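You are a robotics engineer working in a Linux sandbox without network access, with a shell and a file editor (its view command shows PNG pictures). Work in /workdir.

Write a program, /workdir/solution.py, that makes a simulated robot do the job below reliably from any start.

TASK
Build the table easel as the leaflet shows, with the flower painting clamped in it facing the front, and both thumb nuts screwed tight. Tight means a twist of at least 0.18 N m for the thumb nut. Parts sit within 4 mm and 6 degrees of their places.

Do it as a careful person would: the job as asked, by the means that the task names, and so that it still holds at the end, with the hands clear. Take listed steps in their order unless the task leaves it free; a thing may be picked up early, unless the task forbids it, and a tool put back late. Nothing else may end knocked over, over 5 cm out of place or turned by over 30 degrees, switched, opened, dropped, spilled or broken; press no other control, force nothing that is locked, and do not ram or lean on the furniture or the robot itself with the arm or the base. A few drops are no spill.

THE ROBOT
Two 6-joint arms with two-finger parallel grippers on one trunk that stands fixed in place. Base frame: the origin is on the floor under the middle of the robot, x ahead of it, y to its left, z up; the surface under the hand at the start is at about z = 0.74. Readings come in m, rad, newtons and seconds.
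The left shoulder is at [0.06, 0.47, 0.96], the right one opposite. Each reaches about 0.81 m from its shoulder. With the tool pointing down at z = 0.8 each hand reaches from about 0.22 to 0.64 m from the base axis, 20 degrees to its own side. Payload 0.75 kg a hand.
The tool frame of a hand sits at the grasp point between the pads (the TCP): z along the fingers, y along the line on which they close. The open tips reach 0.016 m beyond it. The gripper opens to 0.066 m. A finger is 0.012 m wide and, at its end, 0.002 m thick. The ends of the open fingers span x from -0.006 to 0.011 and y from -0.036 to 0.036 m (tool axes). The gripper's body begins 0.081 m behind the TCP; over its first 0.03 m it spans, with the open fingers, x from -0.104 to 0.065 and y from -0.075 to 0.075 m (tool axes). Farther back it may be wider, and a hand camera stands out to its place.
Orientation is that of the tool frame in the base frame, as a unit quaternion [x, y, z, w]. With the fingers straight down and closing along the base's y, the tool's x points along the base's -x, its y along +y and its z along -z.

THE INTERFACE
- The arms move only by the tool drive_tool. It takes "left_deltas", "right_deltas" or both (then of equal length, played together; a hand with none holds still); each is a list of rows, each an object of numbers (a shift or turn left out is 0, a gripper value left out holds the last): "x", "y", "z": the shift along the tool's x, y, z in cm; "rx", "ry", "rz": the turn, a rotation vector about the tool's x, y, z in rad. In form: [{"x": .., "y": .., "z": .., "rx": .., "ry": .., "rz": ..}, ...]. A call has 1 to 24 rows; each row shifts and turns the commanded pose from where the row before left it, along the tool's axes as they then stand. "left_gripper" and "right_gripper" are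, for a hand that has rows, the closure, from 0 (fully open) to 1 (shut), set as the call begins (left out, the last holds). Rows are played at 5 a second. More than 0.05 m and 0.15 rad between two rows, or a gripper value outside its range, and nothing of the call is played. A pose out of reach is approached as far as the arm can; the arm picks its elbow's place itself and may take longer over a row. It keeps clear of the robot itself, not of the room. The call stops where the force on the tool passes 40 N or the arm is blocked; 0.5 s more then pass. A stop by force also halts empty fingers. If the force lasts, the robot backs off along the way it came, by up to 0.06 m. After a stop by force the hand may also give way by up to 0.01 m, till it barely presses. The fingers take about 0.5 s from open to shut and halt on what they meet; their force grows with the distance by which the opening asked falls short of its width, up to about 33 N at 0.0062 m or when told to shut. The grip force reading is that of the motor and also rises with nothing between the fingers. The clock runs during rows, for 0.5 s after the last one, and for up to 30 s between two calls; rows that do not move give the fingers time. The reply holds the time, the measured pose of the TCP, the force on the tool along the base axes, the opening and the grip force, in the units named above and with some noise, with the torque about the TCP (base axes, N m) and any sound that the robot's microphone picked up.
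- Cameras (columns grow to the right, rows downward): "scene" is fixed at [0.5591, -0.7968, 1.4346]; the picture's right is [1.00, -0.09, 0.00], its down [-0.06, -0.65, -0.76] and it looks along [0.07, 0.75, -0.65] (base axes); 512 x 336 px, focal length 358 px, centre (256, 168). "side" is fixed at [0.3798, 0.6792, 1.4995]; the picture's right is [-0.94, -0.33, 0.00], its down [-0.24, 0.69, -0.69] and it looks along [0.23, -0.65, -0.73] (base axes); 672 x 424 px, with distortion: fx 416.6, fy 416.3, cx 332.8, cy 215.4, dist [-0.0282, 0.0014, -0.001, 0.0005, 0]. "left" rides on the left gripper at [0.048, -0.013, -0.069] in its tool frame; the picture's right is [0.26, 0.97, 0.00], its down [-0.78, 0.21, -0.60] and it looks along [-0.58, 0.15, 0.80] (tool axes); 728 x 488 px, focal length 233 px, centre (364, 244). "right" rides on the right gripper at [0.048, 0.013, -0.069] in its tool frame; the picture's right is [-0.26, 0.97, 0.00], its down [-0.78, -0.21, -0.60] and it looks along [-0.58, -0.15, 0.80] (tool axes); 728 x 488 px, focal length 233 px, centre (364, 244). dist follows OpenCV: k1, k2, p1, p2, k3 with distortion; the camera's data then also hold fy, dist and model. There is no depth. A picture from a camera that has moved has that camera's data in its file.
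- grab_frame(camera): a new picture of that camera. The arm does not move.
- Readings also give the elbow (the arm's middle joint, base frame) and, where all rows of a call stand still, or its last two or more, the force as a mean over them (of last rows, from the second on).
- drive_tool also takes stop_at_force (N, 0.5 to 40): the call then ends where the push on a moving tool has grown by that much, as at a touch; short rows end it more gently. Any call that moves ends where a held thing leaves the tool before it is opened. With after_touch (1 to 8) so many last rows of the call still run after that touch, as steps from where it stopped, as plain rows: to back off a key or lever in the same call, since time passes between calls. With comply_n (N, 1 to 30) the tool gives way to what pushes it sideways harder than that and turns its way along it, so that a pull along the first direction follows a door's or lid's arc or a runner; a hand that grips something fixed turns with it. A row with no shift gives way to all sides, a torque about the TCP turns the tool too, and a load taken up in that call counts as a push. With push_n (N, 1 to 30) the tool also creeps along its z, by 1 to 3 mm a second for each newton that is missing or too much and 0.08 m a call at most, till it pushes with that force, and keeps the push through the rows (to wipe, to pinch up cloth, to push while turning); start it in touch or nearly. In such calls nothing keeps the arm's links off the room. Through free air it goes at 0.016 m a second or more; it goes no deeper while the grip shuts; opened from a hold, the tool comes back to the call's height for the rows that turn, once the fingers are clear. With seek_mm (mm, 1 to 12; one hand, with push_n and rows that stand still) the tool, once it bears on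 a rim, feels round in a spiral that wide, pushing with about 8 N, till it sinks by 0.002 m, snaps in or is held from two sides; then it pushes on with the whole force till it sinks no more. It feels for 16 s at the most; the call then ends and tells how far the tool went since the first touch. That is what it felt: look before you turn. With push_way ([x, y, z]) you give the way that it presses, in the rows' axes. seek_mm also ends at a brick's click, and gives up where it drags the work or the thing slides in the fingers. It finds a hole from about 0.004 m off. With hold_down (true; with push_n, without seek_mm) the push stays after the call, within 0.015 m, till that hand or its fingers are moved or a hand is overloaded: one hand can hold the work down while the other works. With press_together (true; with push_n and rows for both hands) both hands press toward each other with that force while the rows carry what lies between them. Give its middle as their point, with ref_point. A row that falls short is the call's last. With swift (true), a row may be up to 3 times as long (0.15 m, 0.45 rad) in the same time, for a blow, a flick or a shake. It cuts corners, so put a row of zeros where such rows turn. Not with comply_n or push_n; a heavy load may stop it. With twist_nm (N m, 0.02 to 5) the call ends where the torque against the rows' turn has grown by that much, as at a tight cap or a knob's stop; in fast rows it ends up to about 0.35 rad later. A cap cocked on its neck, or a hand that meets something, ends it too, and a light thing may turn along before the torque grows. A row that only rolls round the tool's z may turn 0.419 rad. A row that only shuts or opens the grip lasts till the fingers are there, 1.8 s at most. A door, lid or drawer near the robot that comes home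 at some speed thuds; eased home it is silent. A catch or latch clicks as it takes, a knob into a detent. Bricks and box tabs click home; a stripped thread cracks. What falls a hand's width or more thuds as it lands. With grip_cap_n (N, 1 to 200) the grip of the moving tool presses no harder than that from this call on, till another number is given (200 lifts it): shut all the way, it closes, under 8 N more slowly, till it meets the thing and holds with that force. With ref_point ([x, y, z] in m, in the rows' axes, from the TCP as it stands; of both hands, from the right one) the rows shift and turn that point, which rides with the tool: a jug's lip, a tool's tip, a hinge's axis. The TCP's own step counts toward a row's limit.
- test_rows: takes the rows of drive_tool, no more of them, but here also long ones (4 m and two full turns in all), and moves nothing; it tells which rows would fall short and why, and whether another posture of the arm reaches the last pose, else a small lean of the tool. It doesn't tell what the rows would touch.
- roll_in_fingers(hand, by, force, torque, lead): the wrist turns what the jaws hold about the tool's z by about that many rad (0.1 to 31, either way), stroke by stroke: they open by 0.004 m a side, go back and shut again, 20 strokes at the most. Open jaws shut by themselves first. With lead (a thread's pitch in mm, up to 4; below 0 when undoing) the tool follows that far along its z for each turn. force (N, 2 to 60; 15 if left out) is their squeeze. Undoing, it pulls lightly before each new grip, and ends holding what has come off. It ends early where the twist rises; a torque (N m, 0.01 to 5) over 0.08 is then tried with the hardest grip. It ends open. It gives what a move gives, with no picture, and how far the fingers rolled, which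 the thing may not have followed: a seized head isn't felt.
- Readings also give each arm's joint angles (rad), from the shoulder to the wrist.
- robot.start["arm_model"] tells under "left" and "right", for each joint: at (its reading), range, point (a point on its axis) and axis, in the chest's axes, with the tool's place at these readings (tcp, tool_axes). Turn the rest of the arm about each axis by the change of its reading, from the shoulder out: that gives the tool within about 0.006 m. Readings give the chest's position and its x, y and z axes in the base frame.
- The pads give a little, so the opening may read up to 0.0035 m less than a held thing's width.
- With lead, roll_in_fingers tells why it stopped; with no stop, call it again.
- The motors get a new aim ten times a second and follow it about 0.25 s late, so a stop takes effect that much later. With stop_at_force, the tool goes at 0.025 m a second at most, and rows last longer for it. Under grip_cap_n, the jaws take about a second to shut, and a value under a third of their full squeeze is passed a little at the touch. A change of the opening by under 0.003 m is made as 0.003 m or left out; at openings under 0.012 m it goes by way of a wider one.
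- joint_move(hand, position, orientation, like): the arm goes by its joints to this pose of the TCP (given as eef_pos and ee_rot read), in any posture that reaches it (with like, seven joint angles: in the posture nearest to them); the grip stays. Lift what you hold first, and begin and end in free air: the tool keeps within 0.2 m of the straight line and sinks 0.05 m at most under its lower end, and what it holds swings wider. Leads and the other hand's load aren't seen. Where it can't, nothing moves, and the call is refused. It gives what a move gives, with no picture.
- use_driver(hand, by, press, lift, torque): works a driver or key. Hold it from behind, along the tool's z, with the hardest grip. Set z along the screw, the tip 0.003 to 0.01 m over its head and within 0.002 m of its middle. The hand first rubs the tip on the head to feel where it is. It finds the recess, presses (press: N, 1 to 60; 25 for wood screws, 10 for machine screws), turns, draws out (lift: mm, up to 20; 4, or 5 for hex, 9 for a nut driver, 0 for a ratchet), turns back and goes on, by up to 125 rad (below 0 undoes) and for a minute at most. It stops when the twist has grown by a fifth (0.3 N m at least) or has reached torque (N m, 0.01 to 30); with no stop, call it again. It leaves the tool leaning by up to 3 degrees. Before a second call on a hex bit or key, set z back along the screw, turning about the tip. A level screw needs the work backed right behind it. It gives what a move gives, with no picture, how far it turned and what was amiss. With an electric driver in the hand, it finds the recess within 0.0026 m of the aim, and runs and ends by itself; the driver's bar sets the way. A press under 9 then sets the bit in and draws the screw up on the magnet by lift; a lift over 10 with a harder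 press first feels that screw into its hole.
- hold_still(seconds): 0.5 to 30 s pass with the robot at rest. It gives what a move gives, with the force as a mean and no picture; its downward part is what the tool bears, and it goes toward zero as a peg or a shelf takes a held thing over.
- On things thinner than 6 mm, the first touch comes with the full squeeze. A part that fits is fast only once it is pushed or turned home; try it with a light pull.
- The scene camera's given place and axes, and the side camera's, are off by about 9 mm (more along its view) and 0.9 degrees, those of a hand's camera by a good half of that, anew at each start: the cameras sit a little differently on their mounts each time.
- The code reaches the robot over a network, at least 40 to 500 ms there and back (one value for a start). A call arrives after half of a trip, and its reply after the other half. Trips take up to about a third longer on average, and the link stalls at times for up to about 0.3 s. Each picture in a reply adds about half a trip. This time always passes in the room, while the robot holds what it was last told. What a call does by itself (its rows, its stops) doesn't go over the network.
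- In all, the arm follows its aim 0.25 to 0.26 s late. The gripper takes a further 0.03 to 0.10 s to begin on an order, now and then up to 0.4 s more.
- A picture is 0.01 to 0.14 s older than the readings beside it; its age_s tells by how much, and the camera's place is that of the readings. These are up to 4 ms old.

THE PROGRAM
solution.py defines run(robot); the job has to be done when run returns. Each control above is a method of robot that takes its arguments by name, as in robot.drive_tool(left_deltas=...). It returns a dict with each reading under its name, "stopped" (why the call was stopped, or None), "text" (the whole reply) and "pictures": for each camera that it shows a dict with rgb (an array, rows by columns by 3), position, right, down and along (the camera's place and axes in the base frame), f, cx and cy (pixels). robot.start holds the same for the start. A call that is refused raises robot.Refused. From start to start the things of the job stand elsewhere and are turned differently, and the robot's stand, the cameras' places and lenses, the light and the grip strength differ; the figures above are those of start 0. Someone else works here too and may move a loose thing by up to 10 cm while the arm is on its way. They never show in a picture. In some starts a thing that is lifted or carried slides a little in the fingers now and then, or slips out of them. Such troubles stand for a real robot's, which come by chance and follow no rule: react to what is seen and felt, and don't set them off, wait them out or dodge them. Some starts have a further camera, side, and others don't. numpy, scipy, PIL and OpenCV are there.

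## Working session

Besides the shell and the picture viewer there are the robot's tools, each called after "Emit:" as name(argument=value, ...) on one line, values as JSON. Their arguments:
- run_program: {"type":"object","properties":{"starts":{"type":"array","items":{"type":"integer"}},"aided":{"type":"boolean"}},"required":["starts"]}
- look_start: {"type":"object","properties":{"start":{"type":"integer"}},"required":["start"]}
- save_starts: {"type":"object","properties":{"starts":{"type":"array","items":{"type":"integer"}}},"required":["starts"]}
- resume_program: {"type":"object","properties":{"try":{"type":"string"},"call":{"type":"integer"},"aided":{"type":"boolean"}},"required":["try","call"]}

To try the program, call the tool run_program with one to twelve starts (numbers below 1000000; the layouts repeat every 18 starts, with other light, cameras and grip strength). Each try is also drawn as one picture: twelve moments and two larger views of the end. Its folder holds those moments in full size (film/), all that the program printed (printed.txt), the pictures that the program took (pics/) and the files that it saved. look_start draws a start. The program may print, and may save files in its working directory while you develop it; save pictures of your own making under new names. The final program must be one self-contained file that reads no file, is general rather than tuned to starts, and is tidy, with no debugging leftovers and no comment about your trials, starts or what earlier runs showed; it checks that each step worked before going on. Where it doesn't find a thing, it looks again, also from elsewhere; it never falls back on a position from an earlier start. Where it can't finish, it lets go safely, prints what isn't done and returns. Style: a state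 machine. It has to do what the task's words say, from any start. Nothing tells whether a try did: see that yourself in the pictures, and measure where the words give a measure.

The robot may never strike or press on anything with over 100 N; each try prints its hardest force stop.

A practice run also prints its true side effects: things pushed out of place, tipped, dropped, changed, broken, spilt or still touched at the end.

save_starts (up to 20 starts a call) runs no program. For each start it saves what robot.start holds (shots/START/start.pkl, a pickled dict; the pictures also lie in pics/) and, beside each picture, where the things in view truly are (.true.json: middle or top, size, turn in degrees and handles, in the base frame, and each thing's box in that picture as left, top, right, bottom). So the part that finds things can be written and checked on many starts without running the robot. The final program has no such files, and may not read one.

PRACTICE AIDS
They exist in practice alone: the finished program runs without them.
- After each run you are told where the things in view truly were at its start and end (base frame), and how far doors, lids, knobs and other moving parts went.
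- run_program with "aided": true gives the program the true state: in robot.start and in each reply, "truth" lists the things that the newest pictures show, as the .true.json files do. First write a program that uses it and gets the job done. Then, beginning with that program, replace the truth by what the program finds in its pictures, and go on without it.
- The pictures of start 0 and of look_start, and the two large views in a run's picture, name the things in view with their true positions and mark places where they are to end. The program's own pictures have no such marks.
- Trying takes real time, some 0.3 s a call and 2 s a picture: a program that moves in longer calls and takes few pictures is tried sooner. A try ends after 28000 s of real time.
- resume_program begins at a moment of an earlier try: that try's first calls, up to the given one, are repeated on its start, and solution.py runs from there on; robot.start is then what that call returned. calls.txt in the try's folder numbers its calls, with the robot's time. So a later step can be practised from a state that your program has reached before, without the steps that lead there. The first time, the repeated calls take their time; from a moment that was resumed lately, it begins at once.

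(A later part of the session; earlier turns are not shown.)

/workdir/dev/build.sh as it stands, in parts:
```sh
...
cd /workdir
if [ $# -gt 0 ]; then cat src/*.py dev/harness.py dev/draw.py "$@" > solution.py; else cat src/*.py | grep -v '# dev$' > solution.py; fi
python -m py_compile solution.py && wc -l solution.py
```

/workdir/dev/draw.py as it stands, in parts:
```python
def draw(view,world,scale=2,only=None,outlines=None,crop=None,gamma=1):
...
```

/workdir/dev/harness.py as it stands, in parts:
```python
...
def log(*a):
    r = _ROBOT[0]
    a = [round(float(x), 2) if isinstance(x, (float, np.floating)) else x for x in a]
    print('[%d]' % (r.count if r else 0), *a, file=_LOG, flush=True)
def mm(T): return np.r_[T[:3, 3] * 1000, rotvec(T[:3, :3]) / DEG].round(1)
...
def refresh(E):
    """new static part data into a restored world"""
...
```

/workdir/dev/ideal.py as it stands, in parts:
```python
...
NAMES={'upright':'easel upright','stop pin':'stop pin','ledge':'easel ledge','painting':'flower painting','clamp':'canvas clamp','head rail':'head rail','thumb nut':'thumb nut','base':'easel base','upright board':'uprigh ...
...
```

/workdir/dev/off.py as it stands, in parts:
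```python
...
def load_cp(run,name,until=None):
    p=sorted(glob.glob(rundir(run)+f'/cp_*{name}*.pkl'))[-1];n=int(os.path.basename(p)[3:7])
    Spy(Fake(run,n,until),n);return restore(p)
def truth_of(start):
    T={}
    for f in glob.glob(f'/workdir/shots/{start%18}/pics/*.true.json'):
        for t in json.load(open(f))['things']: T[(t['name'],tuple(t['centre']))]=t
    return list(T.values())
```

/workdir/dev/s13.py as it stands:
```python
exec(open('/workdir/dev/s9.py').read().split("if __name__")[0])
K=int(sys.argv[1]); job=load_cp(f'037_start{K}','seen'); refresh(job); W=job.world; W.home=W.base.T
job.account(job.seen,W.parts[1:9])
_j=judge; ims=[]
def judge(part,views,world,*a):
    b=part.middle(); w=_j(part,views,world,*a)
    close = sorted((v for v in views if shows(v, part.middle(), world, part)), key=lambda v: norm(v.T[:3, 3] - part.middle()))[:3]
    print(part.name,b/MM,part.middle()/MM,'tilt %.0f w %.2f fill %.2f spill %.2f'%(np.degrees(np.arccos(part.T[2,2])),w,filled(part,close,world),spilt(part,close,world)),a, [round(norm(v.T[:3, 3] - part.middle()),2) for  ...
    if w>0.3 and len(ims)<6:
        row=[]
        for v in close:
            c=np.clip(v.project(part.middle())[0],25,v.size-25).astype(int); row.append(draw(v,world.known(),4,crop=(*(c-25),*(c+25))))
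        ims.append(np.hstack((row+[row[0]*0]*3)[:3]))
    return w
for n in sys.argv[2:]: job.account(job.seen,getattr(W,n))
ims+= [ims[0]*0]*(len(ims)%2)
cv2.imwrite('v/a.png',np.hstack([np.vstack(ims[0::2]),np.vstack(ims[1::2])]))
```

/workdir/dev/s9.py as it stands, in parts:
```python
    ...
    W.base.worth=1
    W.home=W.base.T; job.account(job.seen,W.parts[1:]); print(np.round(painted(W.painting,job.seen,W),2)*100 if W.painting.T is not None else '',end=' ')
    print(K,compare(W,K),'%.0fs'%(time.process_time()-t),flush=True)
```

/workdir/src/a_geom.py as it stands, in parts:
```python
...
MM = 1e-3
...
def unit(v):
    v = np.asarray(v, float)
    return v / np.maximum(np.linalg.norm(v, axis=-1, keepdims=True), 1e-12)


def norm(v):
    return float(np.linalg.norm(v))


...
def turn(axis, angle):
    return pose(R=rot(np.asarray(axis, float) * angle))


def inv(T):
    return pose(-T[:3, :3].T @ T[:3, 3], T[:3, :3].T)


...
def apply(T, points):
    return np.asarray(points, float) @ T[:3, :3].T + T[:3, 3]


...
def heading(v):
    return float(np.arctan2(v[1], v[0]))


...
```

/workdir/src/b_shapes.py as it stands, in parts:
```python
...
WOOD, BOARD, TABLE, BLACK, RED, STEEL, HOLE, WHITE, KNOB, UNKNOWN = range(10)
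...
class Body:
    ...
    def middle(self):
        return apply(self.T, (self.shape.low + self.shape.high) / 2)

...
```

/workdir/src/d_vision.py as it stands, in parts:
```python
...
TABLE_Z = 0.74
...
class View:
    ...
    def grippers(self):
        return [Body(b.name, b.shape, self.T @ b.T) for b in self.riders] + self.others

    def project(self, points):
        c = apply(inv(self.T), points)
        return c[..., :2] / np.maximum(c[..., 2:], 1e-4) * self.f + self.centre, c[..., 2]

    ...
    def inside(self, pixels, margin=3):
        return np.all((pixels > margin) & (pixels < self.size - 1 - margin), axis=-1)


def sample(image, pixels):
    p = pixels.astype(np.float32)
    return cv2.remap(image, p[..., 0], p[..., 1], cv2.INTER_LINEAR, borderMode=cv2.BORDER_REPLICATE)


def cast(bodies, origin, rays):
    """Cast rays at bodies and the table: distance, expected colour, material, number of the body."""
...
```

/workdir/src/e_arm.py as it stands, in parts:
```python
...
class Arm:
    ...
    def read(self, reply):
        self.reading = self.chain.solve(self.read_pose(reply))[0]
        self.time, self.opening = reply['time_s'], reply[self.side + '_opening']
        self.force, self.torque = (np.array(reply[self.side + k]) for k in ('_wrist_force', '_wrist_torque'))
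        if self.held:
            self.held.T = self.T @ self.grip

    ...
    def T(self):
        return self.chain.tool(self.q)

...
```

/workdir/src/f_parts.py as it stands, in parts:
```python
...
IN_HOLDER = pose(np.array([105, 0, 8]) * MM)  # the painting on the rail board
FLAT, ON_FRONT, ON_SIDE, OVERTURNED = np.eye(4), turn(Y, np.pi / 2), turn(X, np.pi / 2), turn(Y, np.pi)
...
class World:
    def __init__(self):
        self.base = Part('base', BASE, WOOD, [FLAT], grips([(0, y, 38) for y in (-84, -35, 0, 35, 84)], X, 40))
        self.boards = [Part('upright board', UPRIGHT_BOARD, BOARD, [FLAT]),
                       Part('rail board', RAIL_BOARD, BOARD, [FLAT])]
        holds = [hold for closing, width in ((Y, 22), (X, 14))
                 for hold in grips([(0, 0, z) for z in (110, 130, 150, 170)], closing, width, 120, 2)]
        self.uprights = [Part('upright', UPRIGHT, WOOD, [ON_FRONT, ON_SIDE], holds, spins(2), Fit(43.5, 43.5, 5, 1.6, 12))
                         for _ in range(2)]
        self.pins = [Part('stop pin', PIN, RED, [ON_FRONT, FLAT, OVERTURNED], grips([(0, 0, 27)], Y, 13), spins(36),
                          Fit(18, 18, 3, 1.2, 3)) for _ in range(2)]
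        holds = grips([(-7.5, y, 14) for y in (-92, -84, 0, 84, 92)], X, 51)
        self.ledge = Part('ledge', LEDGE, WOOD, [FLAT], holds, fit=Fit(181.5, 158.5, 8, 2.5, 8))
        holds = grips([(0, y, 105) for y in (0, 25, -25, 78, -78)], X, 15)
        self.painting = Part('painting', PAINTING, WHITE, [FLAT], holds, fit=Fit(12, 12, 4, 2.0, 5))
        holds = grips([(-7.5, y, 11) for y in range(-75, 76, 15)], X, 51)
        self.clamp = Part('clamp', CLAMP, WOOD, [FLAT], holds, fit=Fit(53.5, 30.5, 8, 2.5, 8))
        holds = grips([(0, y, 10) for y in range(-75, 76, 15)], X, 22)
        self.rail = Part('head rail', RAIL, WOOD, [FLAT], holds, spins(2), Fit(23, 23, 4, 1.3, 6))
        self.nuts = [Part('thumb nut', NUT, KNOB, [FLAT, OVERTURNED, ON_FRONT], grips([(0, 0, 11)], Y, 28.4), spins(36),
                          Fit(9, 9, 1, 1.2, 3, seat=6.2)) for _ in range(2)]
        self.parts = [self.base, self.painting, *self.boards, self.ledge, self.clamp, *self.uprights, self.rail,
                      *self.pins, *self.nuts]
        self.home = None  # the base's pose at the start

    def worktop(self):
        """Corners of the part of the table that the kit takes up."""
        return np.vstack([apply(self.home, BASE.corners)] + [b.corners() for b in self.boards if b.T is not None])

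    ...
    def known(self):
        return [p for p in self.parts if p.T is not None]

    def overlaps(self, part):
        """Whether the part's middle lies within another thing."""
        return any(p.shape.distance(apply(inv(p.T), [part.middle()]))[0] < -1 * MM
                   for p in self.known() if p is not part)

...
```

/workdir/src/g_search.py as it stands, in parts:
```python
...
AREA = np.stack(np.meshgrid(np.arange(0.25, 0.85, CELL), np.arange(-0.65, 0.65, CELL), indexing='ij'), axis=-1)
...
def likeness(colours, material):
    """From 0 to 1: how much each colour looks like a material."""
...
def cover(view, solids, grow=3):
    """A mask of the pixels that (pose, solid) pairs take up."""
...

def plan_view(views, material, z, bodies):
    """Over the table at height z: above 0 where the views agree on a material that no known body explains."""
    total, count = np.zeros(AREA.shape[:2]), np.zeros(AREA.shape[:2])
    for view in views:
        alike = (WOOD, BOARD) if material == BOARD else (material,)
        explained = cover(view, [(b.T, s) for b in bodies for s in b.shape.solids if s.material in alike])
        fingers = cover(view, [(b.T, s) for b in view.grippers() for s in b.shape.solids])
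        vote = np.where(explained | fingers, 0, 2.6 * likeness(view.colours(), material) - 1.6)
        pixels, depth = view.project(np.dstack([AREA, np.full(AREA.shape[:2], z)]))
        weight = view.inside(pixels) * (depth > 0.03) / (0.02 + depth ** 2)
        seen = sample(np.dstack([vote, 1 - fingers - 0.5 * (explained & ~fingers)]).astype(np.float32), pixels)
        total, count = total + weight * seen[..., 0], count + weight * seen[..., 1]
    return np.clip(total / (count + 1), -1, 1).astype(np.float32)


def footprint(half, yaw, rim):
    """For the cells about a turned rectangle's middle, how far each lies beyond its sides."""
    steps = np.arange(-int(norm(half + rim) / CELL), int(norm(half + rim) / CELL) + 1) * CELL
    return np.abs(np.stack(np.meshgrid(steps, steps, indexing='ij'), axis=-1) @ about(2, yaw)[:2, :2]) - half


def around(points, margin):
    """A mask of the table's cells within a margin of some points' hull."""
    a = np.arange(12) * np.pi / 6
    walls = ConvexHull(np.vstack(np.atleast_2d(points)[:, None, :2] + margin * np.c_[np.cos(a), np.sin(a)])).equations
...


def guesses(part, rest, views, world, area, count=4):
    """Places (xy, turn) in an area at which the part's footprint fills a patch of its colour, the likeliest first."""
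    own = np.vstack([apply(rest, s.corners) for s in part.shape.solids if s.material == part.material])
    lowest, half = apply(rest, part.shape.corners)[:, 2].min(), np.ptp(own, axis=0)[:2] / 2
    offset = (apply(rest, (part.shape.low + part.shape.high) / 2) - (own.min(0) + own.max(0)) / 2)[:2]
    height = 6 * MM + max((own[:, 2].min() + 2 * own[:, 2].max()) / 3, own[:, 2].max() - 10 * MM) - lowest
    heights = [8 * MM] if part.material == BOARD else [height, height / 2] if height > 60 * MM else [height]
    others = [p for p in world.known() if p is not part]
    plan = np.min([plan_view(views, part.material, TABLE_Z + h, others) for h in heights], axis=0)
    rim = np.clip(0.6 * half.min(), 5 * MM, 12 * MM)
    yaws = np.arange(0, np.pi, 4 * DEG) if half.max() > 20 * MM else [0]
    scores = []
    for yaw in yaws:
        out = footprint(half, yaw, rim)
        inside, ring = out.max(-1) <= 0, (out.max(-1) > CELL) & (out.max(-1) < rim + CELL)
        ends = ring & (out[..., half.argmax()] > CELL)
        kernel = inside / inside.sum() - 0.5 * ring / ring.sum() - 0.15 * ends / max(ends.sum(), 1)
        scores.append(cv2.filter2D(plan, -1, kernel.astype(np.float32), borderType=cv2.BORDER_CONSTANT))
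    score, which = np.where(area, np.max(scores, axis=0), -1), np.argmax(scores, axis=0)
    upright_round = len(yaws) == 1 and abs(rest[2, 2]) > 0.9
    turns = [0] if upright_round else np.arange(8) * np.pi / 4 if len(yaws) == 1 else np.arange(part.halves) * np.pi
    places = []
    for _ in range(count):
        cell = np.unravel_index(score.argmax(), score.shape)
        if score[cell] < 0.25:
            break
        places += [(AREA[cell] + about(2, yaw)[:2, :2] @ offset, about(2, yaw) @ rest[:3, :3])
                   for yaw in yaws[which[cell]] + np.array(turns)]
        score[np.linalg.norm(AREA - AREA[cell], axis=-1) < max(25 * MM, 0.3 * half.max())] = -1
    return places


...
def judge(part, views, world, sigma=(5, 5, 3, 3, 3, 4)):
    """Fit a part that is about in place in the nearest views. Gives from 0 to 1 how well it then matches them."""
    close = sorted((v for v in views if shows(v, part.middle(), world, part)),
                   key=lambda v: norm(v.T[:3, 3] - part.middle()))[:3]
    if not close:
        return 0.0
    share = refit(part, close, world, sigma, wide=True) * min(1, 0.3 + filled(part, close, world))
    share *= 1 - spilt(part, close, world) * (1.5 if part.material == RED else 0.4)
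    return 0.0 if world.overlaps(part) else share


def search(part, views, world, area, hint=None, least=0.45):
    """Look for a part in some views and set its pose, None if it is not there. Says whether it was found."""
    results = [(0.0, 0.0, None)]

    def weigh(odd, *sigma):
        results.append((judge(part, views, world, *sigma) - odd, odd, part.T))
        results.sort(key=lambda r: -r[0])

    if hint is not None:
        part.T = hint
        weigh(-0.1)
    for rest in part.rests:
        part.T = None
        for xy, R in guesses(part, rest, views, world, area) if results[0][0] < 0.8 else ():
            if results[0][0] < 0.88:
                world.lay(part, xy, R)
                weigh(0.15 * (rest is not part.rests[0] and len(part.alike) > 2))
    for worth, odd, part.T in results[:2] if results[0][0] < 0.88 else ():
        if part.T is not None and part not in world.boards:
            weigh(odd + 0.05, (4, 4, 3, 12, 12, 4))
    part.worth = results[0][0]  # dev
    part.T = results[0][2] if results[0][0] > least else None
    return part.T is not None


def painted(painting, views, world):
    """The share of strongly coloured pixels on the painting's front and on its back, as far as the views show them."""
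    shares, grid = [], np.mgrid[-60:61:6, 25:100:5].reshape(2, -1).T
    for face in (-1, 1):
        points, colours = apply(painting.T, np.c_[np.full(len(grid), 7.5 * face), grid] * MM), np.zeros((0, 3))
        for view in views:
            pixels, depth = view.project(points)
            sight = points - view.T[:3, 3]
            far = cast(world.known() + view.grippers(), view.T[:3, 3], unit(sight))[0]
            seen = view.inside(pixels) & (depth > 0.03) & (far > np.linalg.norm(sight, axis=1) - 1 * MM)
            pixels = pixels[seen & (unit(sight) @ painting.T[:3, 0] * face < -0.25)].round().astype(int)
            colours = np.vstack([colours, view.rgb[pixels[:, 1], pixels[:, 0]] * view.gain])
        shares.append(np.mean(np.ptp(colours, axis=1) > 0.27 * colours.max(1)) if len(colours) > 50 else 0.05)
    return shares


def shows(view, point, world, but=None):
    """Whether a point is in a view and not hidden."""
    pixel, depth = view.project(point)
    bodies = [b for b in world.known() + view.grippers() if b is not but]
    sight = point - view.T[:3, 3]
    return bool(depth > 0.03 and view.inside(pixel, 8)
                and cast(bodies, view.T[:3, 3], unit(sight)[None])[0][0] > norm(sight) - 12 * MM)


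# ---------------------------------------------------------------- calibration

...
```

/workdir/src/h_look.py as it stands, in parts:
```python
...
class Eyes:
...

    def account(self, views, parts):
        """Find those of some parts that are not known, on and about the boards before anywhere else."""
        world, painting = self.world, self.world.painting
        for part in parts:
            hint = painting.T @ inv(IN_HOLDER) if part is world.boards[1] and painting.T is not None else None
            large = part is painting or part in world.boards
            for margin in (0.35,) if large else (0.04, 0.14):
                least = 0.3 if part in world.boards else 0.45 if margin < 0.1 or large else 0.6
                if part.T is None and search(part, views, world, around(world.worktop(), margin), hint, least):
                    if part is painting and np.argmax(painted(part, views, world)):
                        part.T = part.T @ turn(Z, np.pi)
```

View /workdir/v/a.png

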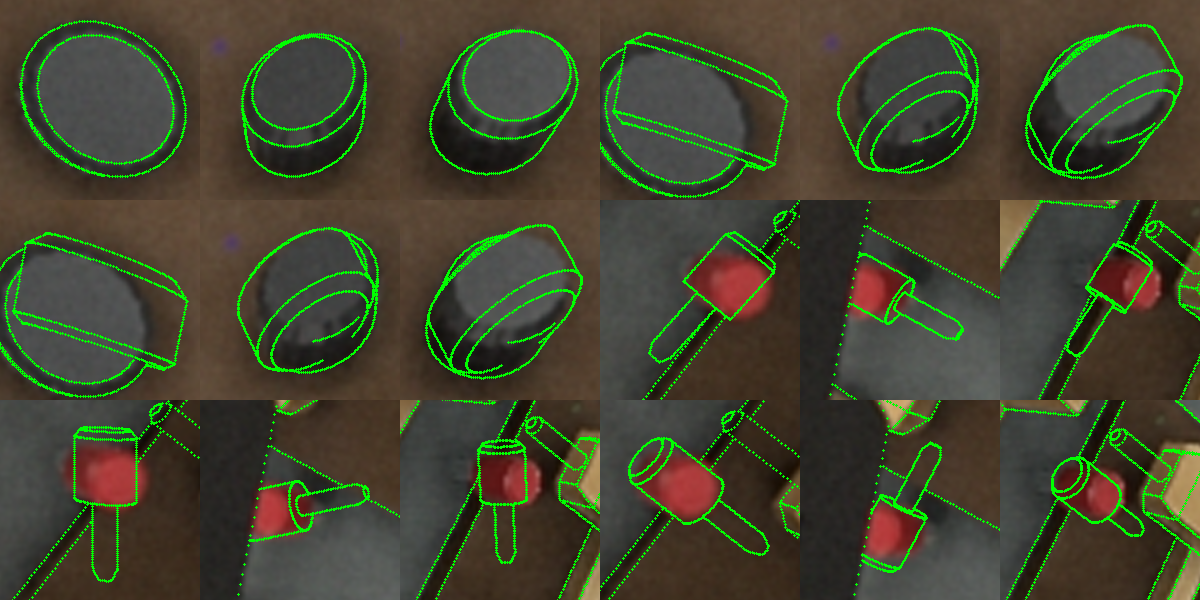

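```bash
cd /workdir && python - <<'EOF'
p='src/g_search.py'; s=open(p).read()
a=s.index('def plan_view('); b=s.index('def footprint(')
s=s[:a]+'''def plan_view(views, material, z, bodies):
    """Over the table at height z: above 0 where the views agree on a material, as far as no known body hides it."""
    total, count = np.zeros(AREA.shape[:2]), np.zeros(AREA.shape[:2])
    for view in views:
        free = ~cover(view, [(b.T, s) for b in bodies + view.grippers() for s in b.shape.solids
                             if material == BOARD or s.material != BOARD])
        vote = free * (2.3 * likeness(view.colours(), material) - 1.3)
        pixels, depth = view.project(np.dstack([AREA, np.full(AREA.shape[:2], z)]))
        weight = view.inside(pixels) * (depth > 0.03) / (0.02 + depth ** 2)
        seen = sample(np.dstack([vote, 0.15 + 0.85 * free]).astype(np.float32), pixels)
        total, count = total + weight * seen[..., 0], count + weight * seen[..., 1]
    return np.clip(total / (count + 1), -1, 1).astype(np.float32)


'''+s[b:]
s=s.replace('''        kernel = inside / inside.sum() - 0.5 * ring / ring.sum() - 0.15 * ends / max(ends.sum(), 1)
        scores.append(cv2.filter2D(plan, -1, kernel.astype(np.float32), borderType=cv2.BORDER_CONSTANT))
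''','''        full, beyond = (cv2.filter2D(plan, -1, kernel.astype(np.float32), borderType=cv2.BORDER_CONSTANT) for kernel in
                        (inside / inside.sum(), 0.5 * ring / ring.sum() + 0.15 * ends / max(ends.sum(), 1)))
        scores.append(np.where(full > 0.05, full - beyond, -1))
''')
s=s.replace("weigh(0.15 * (rest is not part.rests[0] and len(part.alike) > 2))","weigh(0.15 * (part in world.nuts and rest is not part.rests[0]))")
a=s.index('def painted('); b=s.index('def shows(')
s=s[:a]+'''def painted(painting, face, views, world):
    """Whether the painting's front (-1) or back (1) bears a picture; None if the views do not show that face."""
    grid, colours = np.mgrid[-60:61:6, 25:100:5].reshape(2, -1).T, np.zeros((0, 3))
    points = apply(painting.T, np.c_[np.full(len(grid), 7.5 * face), grid] * MM)
    for view in views:
        pixels, depth = view.project(points)
        sight = points - view.T[:3, 3]
        far = cast(world.known() + view.grippers(), view.T[:3, 3], unit(sight))[0]
        seen = view.inside(pixels) & (depth > 0.03) & (far > np.linalg.norm(sight, axis=1) - 1 * MM)
        pixels = pixels[seen & (unit(sight) @ painting.T[:3, 0] * face < -0.25)].round().astype(int)
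        colours = np.vstack([colours, view.rgb[pixels[:, 1], pixels[:, 0]] * view.gain])
    if len(colours) < 100:
        return None
    hues = colours / (colours.mean(1, keepdims=True) + 1)
    log('painted', np.mean(np.linalg.norm(hues - np.median(hues, axis=0), axis=1) > 0.15))  # dev
    return bool(np.mean(np.linalg.norm(hues - np.median(hues, axis=0), axis=1) > 0.15) > 0.04)


'''+s[b:]
open(p,'w').write(s)
p='src/h_look.py'; s=open(p).read()
s=s.replace('''                    if part is painting and np.argmax(painted(part, views, world)):
                        part.T = part.T @ turn(Z, np.pi)
''','''                    if part is painting and (painted(part, -1, views, world) is False or painted(part, 1, views, world)):
                        part.T = part.T @ turn(Z, np.pi)
        for board in world.boards:
            if board in parts and board.T is not None:
                judge(board, views, world, (10, 10, 1, 0.5, 0.5, 3))
''')
open(p,'w').write(s)
p='dev/s9.py'; s=open(p).read()
s=s.replace("; print(np.round(painted(W.painting,job.seen,W),2)*100 if W.painting.T is not None else '',end=' ')","")
open(p,'w').write(s)
EOF
(python dev/s9.py 1 3 4 5 6 > /tmp/a.txt 2>&1 &) ; python dev/s9.py 8 11 13 16 | tr '\n' '|' | sed 's/s|/s\n/g'; sleep 28; cat /tmp/a.txt| tr '\n' '|' | sed 's/s|/s\n/g'
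```

```text
[61] painted 0.2|8 bas:100 pai:93 upr:73 rai:74 [d12 y-1 t0/0] led:70 cla:91 upr:91 upr:91 hea:94 sto:72 sto:62 [d15 y0 t179/0] thu:84 thu:80 39s
[59] painted 0.24|11 bas:100 pai:97 upr:69 rai:90 led:98 cla:93 upr:93 upr:93 hea:93 sto:75 sto:LOST thu:83 thu:57 [d2 y0 t4/28] 39s
[62] painted 0.23|13 bas:100 pai:88 upr:62 rai:94 led:97 cla:91 upr:91 upr:93 hea:94 sto:71 sto:LOST thu:80 thu:70 37s
[62] painted 0.23|16 bas:100 pai:92 upr:81 rai:84 led:90 cla:90 upr:93 upr:93 hea:94 sto:85 sto:79 thu:92 thu:67 35s
[59] painted 0.22|1 bas:100 pai:96 upr:78 rai:? 0.77 led:95 cla:95 upr:94 upr:94 hea:96 sto:78 sto:67 thu:89 thu:74 41s
[62] painted 0.22|3 bas:100 pai:92 upr:80 rai:? 0.83 led:79 cla:91 upr:91 upr:94 hea:91 sto:79 sto:78 thu:97 thu:69 35s
[62] painted 0.19|4 bas:100 pai:77 upr:73 rai:83 [d16 y-0 t0/0] led:78 cla:89 upr:88 upr:91 hea:94 sto:77 sto:72 thu:69 thu:67 43s
[61] painted 0.19|5 bas:100 pai:95 upr:79 rai:70 led:97 cla:97 upr:92 upr:93 hea:95 sto:72 sto:66 thu:97 thu:68 35s
```

```bash
cd /workdir && cat > dev/s14.py <<'EOF'
exec(open('/workdir/dev/s9.py').read().split("if __name__")[0])
job=load_cp(f'037_start4','seen'); refresh(job); W=job.world; W.home=W.base.T
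job.account(job.seen,W.parts[1:9]); b=W.boards[1]
print([t for t in truth_of(4) if t['name']=='rail board'], b.middle(), W.base.middle())
vs=sorted(job.seen,key=lambda v:norm(v.T[:3,3]-b.middle()))[:2]
top=np.hstack([draw(v,W.known(),1)[40:440,100:660] for v in vs])
rows=[]
for K in (11,13,8):
    job=load_cp(f'037_start{K}','seen'); row=[]
    T=truth_of(K); b=[t for t in T if t['name']=='easel base'][0]
    off=job.world.base.middle()-b['centre']
    for p in [t for t in T if t['name']=='stop pin']:
        c0=np.array(p['centre'])+off
        vs=sorted(job.seen,key=lambda v:norm(v.T[:3,3]-c0)); n=0
        for v in [v for v in vs if v.inside(v.project(c0)[0],28)][:5]:
            c=np.clip(v.project(c0)[0],28,v.size-28).astype(int); n+=1
            row.append(cv2.resize(np.clip(v.colours()[c[1]-28:c[1]+28,c[0]-28:c[0]+28,::-1],0,255).astype(np.uint8),None,fx=2,fy=2,interpolation=cv2.INTER_CUBIC))
        row+=[row[0]*0]*(5-n)
    rows.append(np.hstack(row))
cv2.imwrite('v/a.png',np.vstack([top]+rows))
EOF
python dev/s14.py
```

```text
[62] painted 0.19
[{'name': 'rail board', 'centre': [0.503, 0.29, 0.754], 'size': [0.23, 0.244, 0.028], 'yaw': -93.0, 'tilt': 0, 'foot_top_z': [0.74, 0.768], 'box': [351, 160, 512, 284]}] [0.5 0.3 0.8] [0.5 0.  0.8]
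```

View /workdir/v/a.png

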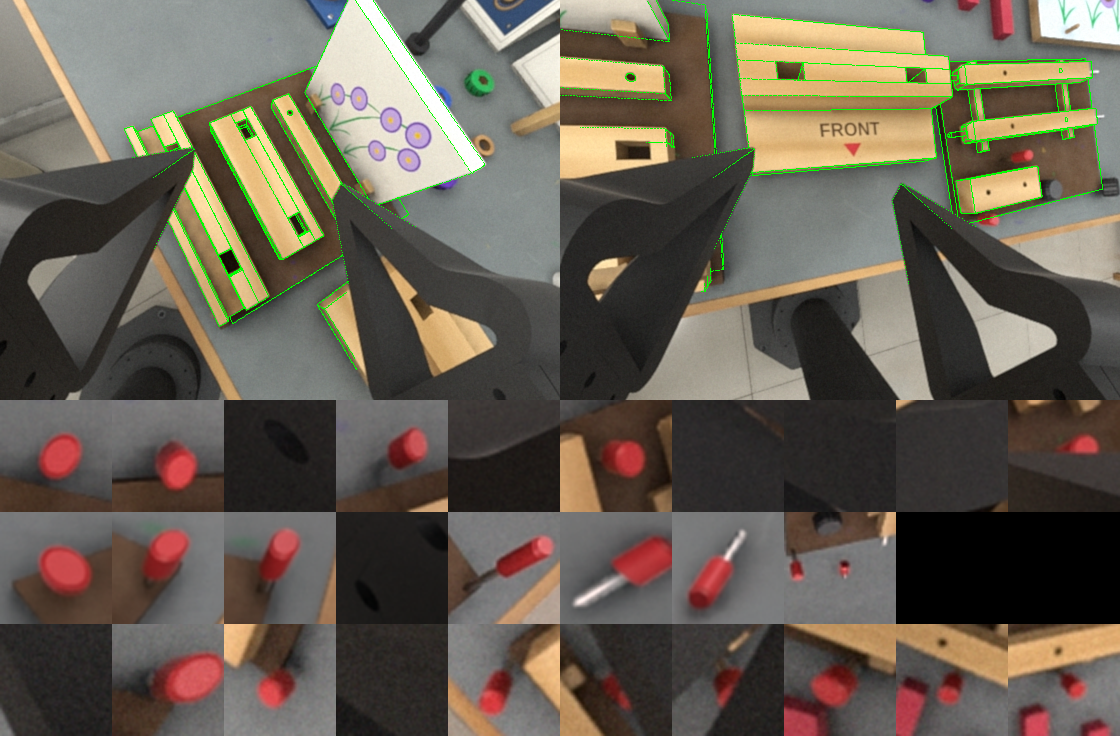

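```bash
cd /workdir && python - <<'EOF'
p='src/g_search.py'; s=open(p).read()
s=s.replace('''        part.T = hint
        weigh(-0.1)
''','''        part.T = hint
        weigh(-0.35 if part in world.boards else -0.05, (3, 3, 2, 2, 2, 2))
''')
open(p,'w').write(s)
p='src/h_look.py'; s=open(p).read()
s=s.replace('''        for board in world.boards:
            if board in parts and board.T is not None:
                judge(board, views, world, (10, 10, 1, 0.5, 0.5, 3))
''','')
open(p,'w').write(s)
EOF
cat > /tmp/t.py <<'EOF'
exec(open('/workdir/dev/s9.py').read().split("if __name__")[0])
for K in map(int,sys.argv[1:]):
    job=load_cp(f'037_start{K}','seen'); refresh(job); W=job.world; W.home=W.base.T; W.base.worth=1
    job.account(job.seen,W.parts[1:4]); T=truth_of(K); off=W.base.middle()-[t for t in T if t['name']=='easel base'][0]['centre']
    print(K,[(b.worth.round(2),(b.middle()-off-t['centre'])/MM) for b in W.parts[1:4] for t in T if t['name']==NAMES[b.name]],mm(inv(W.boards[1].T)@W.painting.T))
EOF
python /tmp/t.py 4 8 5 11 13 16 6| grep -v painted | sed 's/np.float64//g;s/array//g'
```

```text
4 [((0.77), ([ 1.7,  0.7, -2.5])), ((0.73), ([-1.3, -0.5, -0.6])), ((1.08), ([15.3, -0.4, -3.6]))] [91.8  0.6  8.5 -0.2 -0.5 -0.1]
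8 [((0.93), ([ 2.6, -0.4, -0.9])), ((0.73), ([-1.8, -0.4, -0.3])), ((1.0), ([12.1, -0.1, -2. ]))] [96.6  0.3  7.9 -0.1 -0.9  0. ]
5 [((0.95), ([-1.5,  0. , -0.3])), ((0.79), ([ 2.6, -0.8, -0.5])), ((1.21), ([-3.8, -1.1, -0.8]))] [106.9  -0.6   7.    0.3  -0.3  -0. ]
11 [((0.97), ([ 2.4, -0.3, -1.8])), ((0.69), ([-1.2,  0.4, -0.9])), ((1.1), ([ 7.1, -0.2, -2.3]))] [99.9  0.8  7.3 -0.1 -0.5  0.2]
13 [((0.88), ([ 0.4,  1.3, -1.8])), ((0.62), ([-0.4, -0.2, -3.2])), ((1.19), ([-1.5, -0.1, -2.2]))] [106.1   0.6   7.1   0.1  -0.2   0. ]
16 [((0.92), ([ 2. , -0.2,  0.1])), ((0.81), ([-1.4, -0.4, -2. ])), ((1.08), ([ 3.6, -0.5, -0.9]))] [104.9  -0.    7.8  -0.   -1.2  -0.2]Traceback (most recent call last):
  File "/tmp/t.py", line 5, in <module>
    print(K,[(b.worth.round(2),(b.middle()-off-t['centre'])/MM) for b in W.parts[1:4] for t in T if t['name']==NAMES[b.name]],mm(inv(W.boards[1].T)@W.painting.T))
                                ~~~~~~~~^^
  File "/workdir/src/b_shapes.py", line 97, in middle
    return apply(self.T, (self.shape.low + self.shape.high) / 2)
  File "/workdir/src/a_geom.py", line 56, in apply
    return np.asarray(points, float) @ T[:3, :3].T + T[:3, 3]
                                       ~^^^^^^^^
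TypeError: 'NoneType' object is not subscriptable
```

```bash
cd /workdir && python - <<'EOF'
p='src/h_look.py'; s=open(p).read()
a=s.index('    def account(')
s=s[:a]+'''    def account(self, views, parts):
        """Find those of some parts that are not known, on and about the boards before anywhere else."""
        world, painting, board = self.world, self.world.painting, self.world.boards[1]
        for part in [p for p in parts if p.T is None]:
            large = part is painting or part in world.boards
            for margin, least in ((0.35, 0.4),) if large else ((0.04, 0.45), (0.14, 0.6)):
                if search(part, views, world, around(world.worktop(), margin), part.T, least):
                    break
            if part is painting and part.T is not None:
                if painted(part, -1, views, world) is False or painted(part, 1, views, world):
                    part.T = part.T @ turn(Z, np.pi)
                if board in parts and board.T is None:
                    board.T = part.T @ inv(IN_HOLDER)
'''
open(p,'w').write(s)
p='src/f_parts.py'; s=open(p).read()
s=s.replace('''        self.parts = [self.base, self.painting, *self.boards, self.ledge, self.clamp, *self.uprights, self.rail,
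                      *self.pins, *self.nuts]''','''        self.parts = [self.base, self.painting, self.boards[0], self.ledge, self.clamp, *self.uprights, self.rail,
                      self.boards[1], *self.pins, *self.nuts]''')
open(p,'w').write(s)
p='dev/harness.py'; s=open(p).read()
open(p,'w').write(s)
EOF
(python dev/s9.py 6 4 5 > /tmp/a.txt 2>&1 &) ; python dev/s9.py 8 11 16 | grep -v painted; sleep 8; cat /tmp/a.txt| grep -v painted
```

```text
8 bas:100 pai:93 upr:73 led:70 cla:91 upr:91 upr:91 hea:94 rai:43 [d56 y-91 t2/0] sto:72 sto:62 [d15 y0 t179/0] thu:84 thu:80 31s
11 bas:100 pai:97 upr:69 led:97 cla:93 upr:93 upr:93 hea:94 rai:59 [d43 y-91 t2/0] sto:75 sto:LOST thu:83 thu:57 [d2 y0 t4/28] 37s
16 bas:100 pai:92 upr:81 led:90 cla:90 upr:93 upr:93 hea:94 rai:51 [d41 y-90 t6/0] sto:85 sto:79 thu:92 thu:67 35s
6 bas:100 pai:LOST upr:73 led:LOST cla:47 [d589 y-178 t9/0] upr:91 upr:92 hea:LOST rai:58 sto:66 sto:66 [d252 y0 t89/6] thu:87 thu:84 38s
4 bas:100 pai:77 upr:73 led:89 cla:89 upr:88 upr:91 hea:94 rai:LOST sto:77 sto:72 thu:69 thu:67 37s
5 bas:100 pai:95 upr:79 led:95 cla:97 upr:92 upr:93 hea:95 rai:LOST sto:72 sto:66 thu:97 thu:68 33s
```

```bash
cd /workdir && python - <<'EOF'
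p='src/g_search.py'; s=open(p).read()
s=s.replace("return 0.0 if world.overlaps(part) else share","return 0.0 if part not in world.boards and world.overlaps(part) else share")
open(p,'w').write(s)
EOF
cat > /tmp/t.py <<'EOF'
exec(open('/workdir/dev/s9.py').read().split("if __name__")[0])
job=load_cp(f'037_start6','seen'); refresh(job); W=job.world; W.home=W.base.T; W.base.worth=1
p=[t for t in truth_of(6) if t['name']=='flower painting'][0]; c0=np.array(p['centre'])
print(c0,[(xy/MM,np.degrees(heading(R[:,0]))) for xy,R in guesses(W.painting,FLAT,job.seen,W,around(W.worktop(),0.35))])
row=[cv2.cvtColor(((plan_view(job.seen,WHITE,TABLE_Z+z*MM,[W.base])+1)*127).astype(np.uint8),cv2.COLOR_GRAY2BGR)[60:240,260:440] for z in (116,58)]
vs=sorted(job.seen,key=lambda v:norm(v.T[:3,3]-c0))
for v in [v for v in vs if v.inside(v.project(c0)[0],30)][:4]:
    c=np.clip(v.project(c0)[0],90,v.size-90).astype(int); row.append(np.clip(v.colours()[c[1]-90:c[1]+90,c[0]-90:c[0]+90,::-1],0,255).astype(np.uint8)); print(v.colours()[c[1]-30:c[1]+31:30,c[0]-30:c[0]+31:30].round().reshape(-1,3).mean(1))
cv2.imwrite('v/a.png',np.hstack(row))
EOF
python /tmp/t.py | sed 's/np.float64//g;s/array//g'
```

```text
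[0.7 0.3 0.8] [(([ 807.5, -332.5]), (8.0)), (([ 787.5, -357.5]), (156.0)), (([ 385., -265.]), (0.0)), (([ 812.5, -365. ]), (8.0))]
[196.7 189.  194.7 170.7 188.3 114.3 150.3 189.3 195.7]
[155.  181.  184.3 125.  185.  186.  131.  147.3 160. ]
[ 29.3  29.3 138.7  23.   25.7 175.   17.  150.3 134.7]
[135.3  56.3  55.7  48.3  52.3  31.   25.7  33.7  25. ]
```

View /workdir/v/a.png

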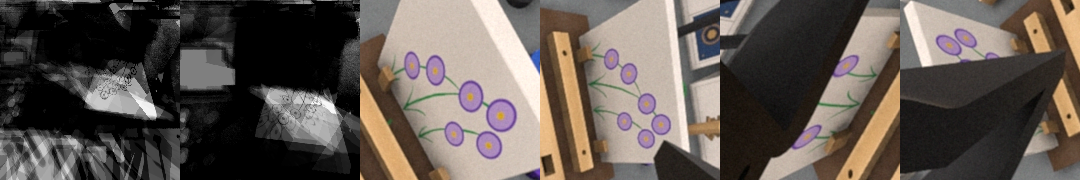

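```bash
cd /workdir && python - <<'EOF'
p='src/g_search.py'; s=open(p).read()
s=s.replace("def guesses(part, rest, views, world, area, count=4):","def guesses(part, rest, views, world, area):")
s=s.replace("    for _ in range(count):\n        cell","    for _ in range(3 if len(turns) > 2 else 8):\n        cell")
open(p,'w').write(s)
p='src/h_look.py'; s=open(p).read()
a=s.index('    def account(')
s=s[:a]+'''    def account(self, views, parts):
        """Find those of some parts that are not known, on and about the boards before anywhere else."""
        world, painting, board = self.world, self.world.painting, self.world.boards[1]
        reach = np.min([np.linalg.norm(AREA - arm.chain.shoulder[:2], axis=-1) for arm in self.arms], axis=0) < 0.72
        for part in [p for p in parts if p.T is None]:
            large = part is painting or part in world.boards
            for margin, least in ((0.35, 0.5 if part is painting else 0.35),) if large else ((0.04, 0.45), (0.14, 0.6)):
                if search(part, views, world, reach & around(world.worktop(), margin), part.T, least):
                    break
            if large and part.T is None:
                return
            if part is painting:
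                if painted(part, -1, views, world) is False or painted(part, 1, views, world):
                    part.T = part.T @ turn(Z, np.pi)
                if board in parts and board.T is None:
                    board.T = part.T @ inv(IN_HOLDER)
'''
open(p,'w').write(s)
EOF
(python dev/s9.py 6 4 5 1 > /tmp/a.txt 2>&1 &) ; python dev/s9.py 8 11 16 3| grep -v painted; sleep 8; cat /tmp/a.txt| grep -v painted
```

```text
8 bas:100 pai:93 upr:73 led:70 cla:91 upr:91 upr:91 hea:94 rai:43 [d56 y-91 t2/0] sto:72 sto:62 [d15 y0 t179/0] thu:84 thu:80 36s
11 bas:100 pai:97 upr:69 led:97 cla:93 upr:93 upr:93 hea:94 rai:59 [d43 y-91 t2/0] sto:75 sto:LOST thu:83 thu:57 [d2 y0 t4/28] 40s
16 bas:100 pai:92 upr:81 led:90 cla:90 upr:93 upr:93 hea:94 rai:51 [d41 y-90 t6/0] sto:85 sto:79 thu:92 thu:67 34s
3 bas:100 pai:92 upr:80 led:96 cla:91 upr:91 upr:94 hea:91 rai:? 0.94 sto:79 sto:78 thu:97 thu:69 30s
6 bas:100 pai:96 upr:73 led:90 cla:90 upr:91 upr:93 hea:96 rai:39 [d34 y90 t2/0] sto:66 sto:66 [d254 y0 t88/6] thu:87 thu:84 33s
4 bas:100 pai:77 upr:73 led:89 cla:89 upr:88 upr:91 hea:94 rai:88 [d2 y180 t0/0] sto:77 sto:72 thu:69 thu:67 41s
5 bas:100 pai:95 upr:79 led:95 cla:97 upr:92 upr:93 hea:95 rai:67 [d3 y180 t0/0] sto:72 sto:66 thu:97 thu:68 35s
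1 bas:100 pai:96 upr:78 led:96 cla:95 upr:94 upr:94 hea:96 rai:? 0.69 sto:78 sto:67 thu:89 thu:74 33s
```

```bash
cd /workdir && python - <<'EOF'
p='src/g_search.py'; s=open(p).read()
s=s.replace("close = sorted((v for v in views if shows(v, part.middle(), world, part)),\n                   key=lambda v: norm(v.T[:3, 3] - part.middle()))[:3]",
"close = list(islice((v for v in sorted(views, key=lambda v: norm(v.T[:3, 3] - part.middle()))\n                         if shown(v, part, world) > 0.5), 3))")
a=s.index('def shows('); b=s.index('# ---------------------------------------------------------------- calibration')
s=s[:a]+'''def shown(view, part, world):
    """The share of a part that is in a view and not hidden by other things."""
    points = apply(part.T, part.shape.hull[::len(part.shape.hull) // 40 + 1])
    pixels, depth = view.project(points)
    sight = points - view.T[:3, 3]
    far = cast([b for b in world.known() + view.grippers() if b is not part], view.T[:3, 3], unit(sight))[0]
    return np.mean((depth > 0.03) & view.inside(pixels, 8) & (far > np.linalg.norm(sight, axis=1) - 8 * MM))


'''+s[b:]
open(p,'w').write(s)
p='dev/s13.py'; s=open(p).read()
s=s.replace("shows(v, part.middle(), world, part)","shown(v,part,world)>0.5").replace("W.parts[1:9]","W.parts[1:9]").replace("if w>0.3 and","if w>0.55 and").replace("    print(part.name","    if w>0.5: print(part.name")
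open(p,'w').write(s)
EOF
grep -n "shows(" src/*.py; (python dev/s9.py 4 5 8 11 > /tmp/a.txt 2>&1 &) ; python dev/s13.py 6 pins | cut -c1-150 | head -20; python dev/s9.py 16 6 13| grep -v painted;  cat /tmp/a.txt| grep -v painted
```

```text
[62] painted 0.19
stop pin [ 460.  -122.5  765.7] [ 460.3 -123.3  766.5] tilt 3 w 0.66 fill 0.99 spill 0.00 () [0.2, 0.23, 0.23]
stop pin [ 460.3 -123.3  766.5] [ 460.6 -123.6  766.6] tilt 5 w 0.69 fill 0.99 spill 0.00 ((4, 4, 3, 12, 12, 4),) [0.2, 0.23, 0.23]
stop pin [ 702.5 -154.   746.5] [ 713.1 -151.9  745.9] tilt 88 w 0.66 fill 0.98 spill 0.07 () [0.35, 0.35, 0.39]
stop pin [ 702.5 -136.   746.5] [ 711.3 -133.8  747.7] tilt 92 w 0.55 fill 0.99 spill 0.08 () [0.34, 0.35, 0.38]
stop pin [ 713.1 -151.9  745.9] [ 711.9 -152.1  747. ] tilt 85 w 0.63 fill 0.99 spill 0.07 ((4, 4, 3, 12, 12, 4),) [0.35, 0.35, 0.39]
stop pin [ 711.3 -133.8  747.7] [ 709.5 -134.1  749.6] tilt 92 w 0.54 fill 0.99 spill 0.08 ((4, 4, 3, 12, 12, 4),) [0.34, 0.34, 0.38]
16 bas:100 pai:92 upr:81 led:90 cla:90 upr:93 upr:93 hea:94 rai:127 sto:85 sto:79 thu:92 thu:67 32s
6 bas:100 pai:95 upr:73 led:89 cla:90 upr:91 upr:93 hea:96 rai:123 sto:66 sto:66 [d254 y0 t88/6] thu:87 thu:84 30s
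13 bas:100 pai:90 upr:74 led:97 cla:92 upr:92 upr:93 hea:94 rai:128 sto:72 sto:92 thu:80 thu:70 32s
4 bas:100 pai:77 upr:73 led:89 cla:89 upr:88 upr:91 hea:94 rai:128 sto:77 sto:77 thu:69 thu:67 40s
5 bas:100 pai:95 upr:75 led:95 cla:97 upr:93 upr:93 hea:95 rai:130 sto:73 sto:67 thu:94 thu:70 33s
8 bas:100 pai:93 upr:73 led:73 cla:91 upr:91 upr:91 hea:94 rai:123 sto:74 sto:62 [d15 y0 t179/0] thu:84 thu:80 33s
```

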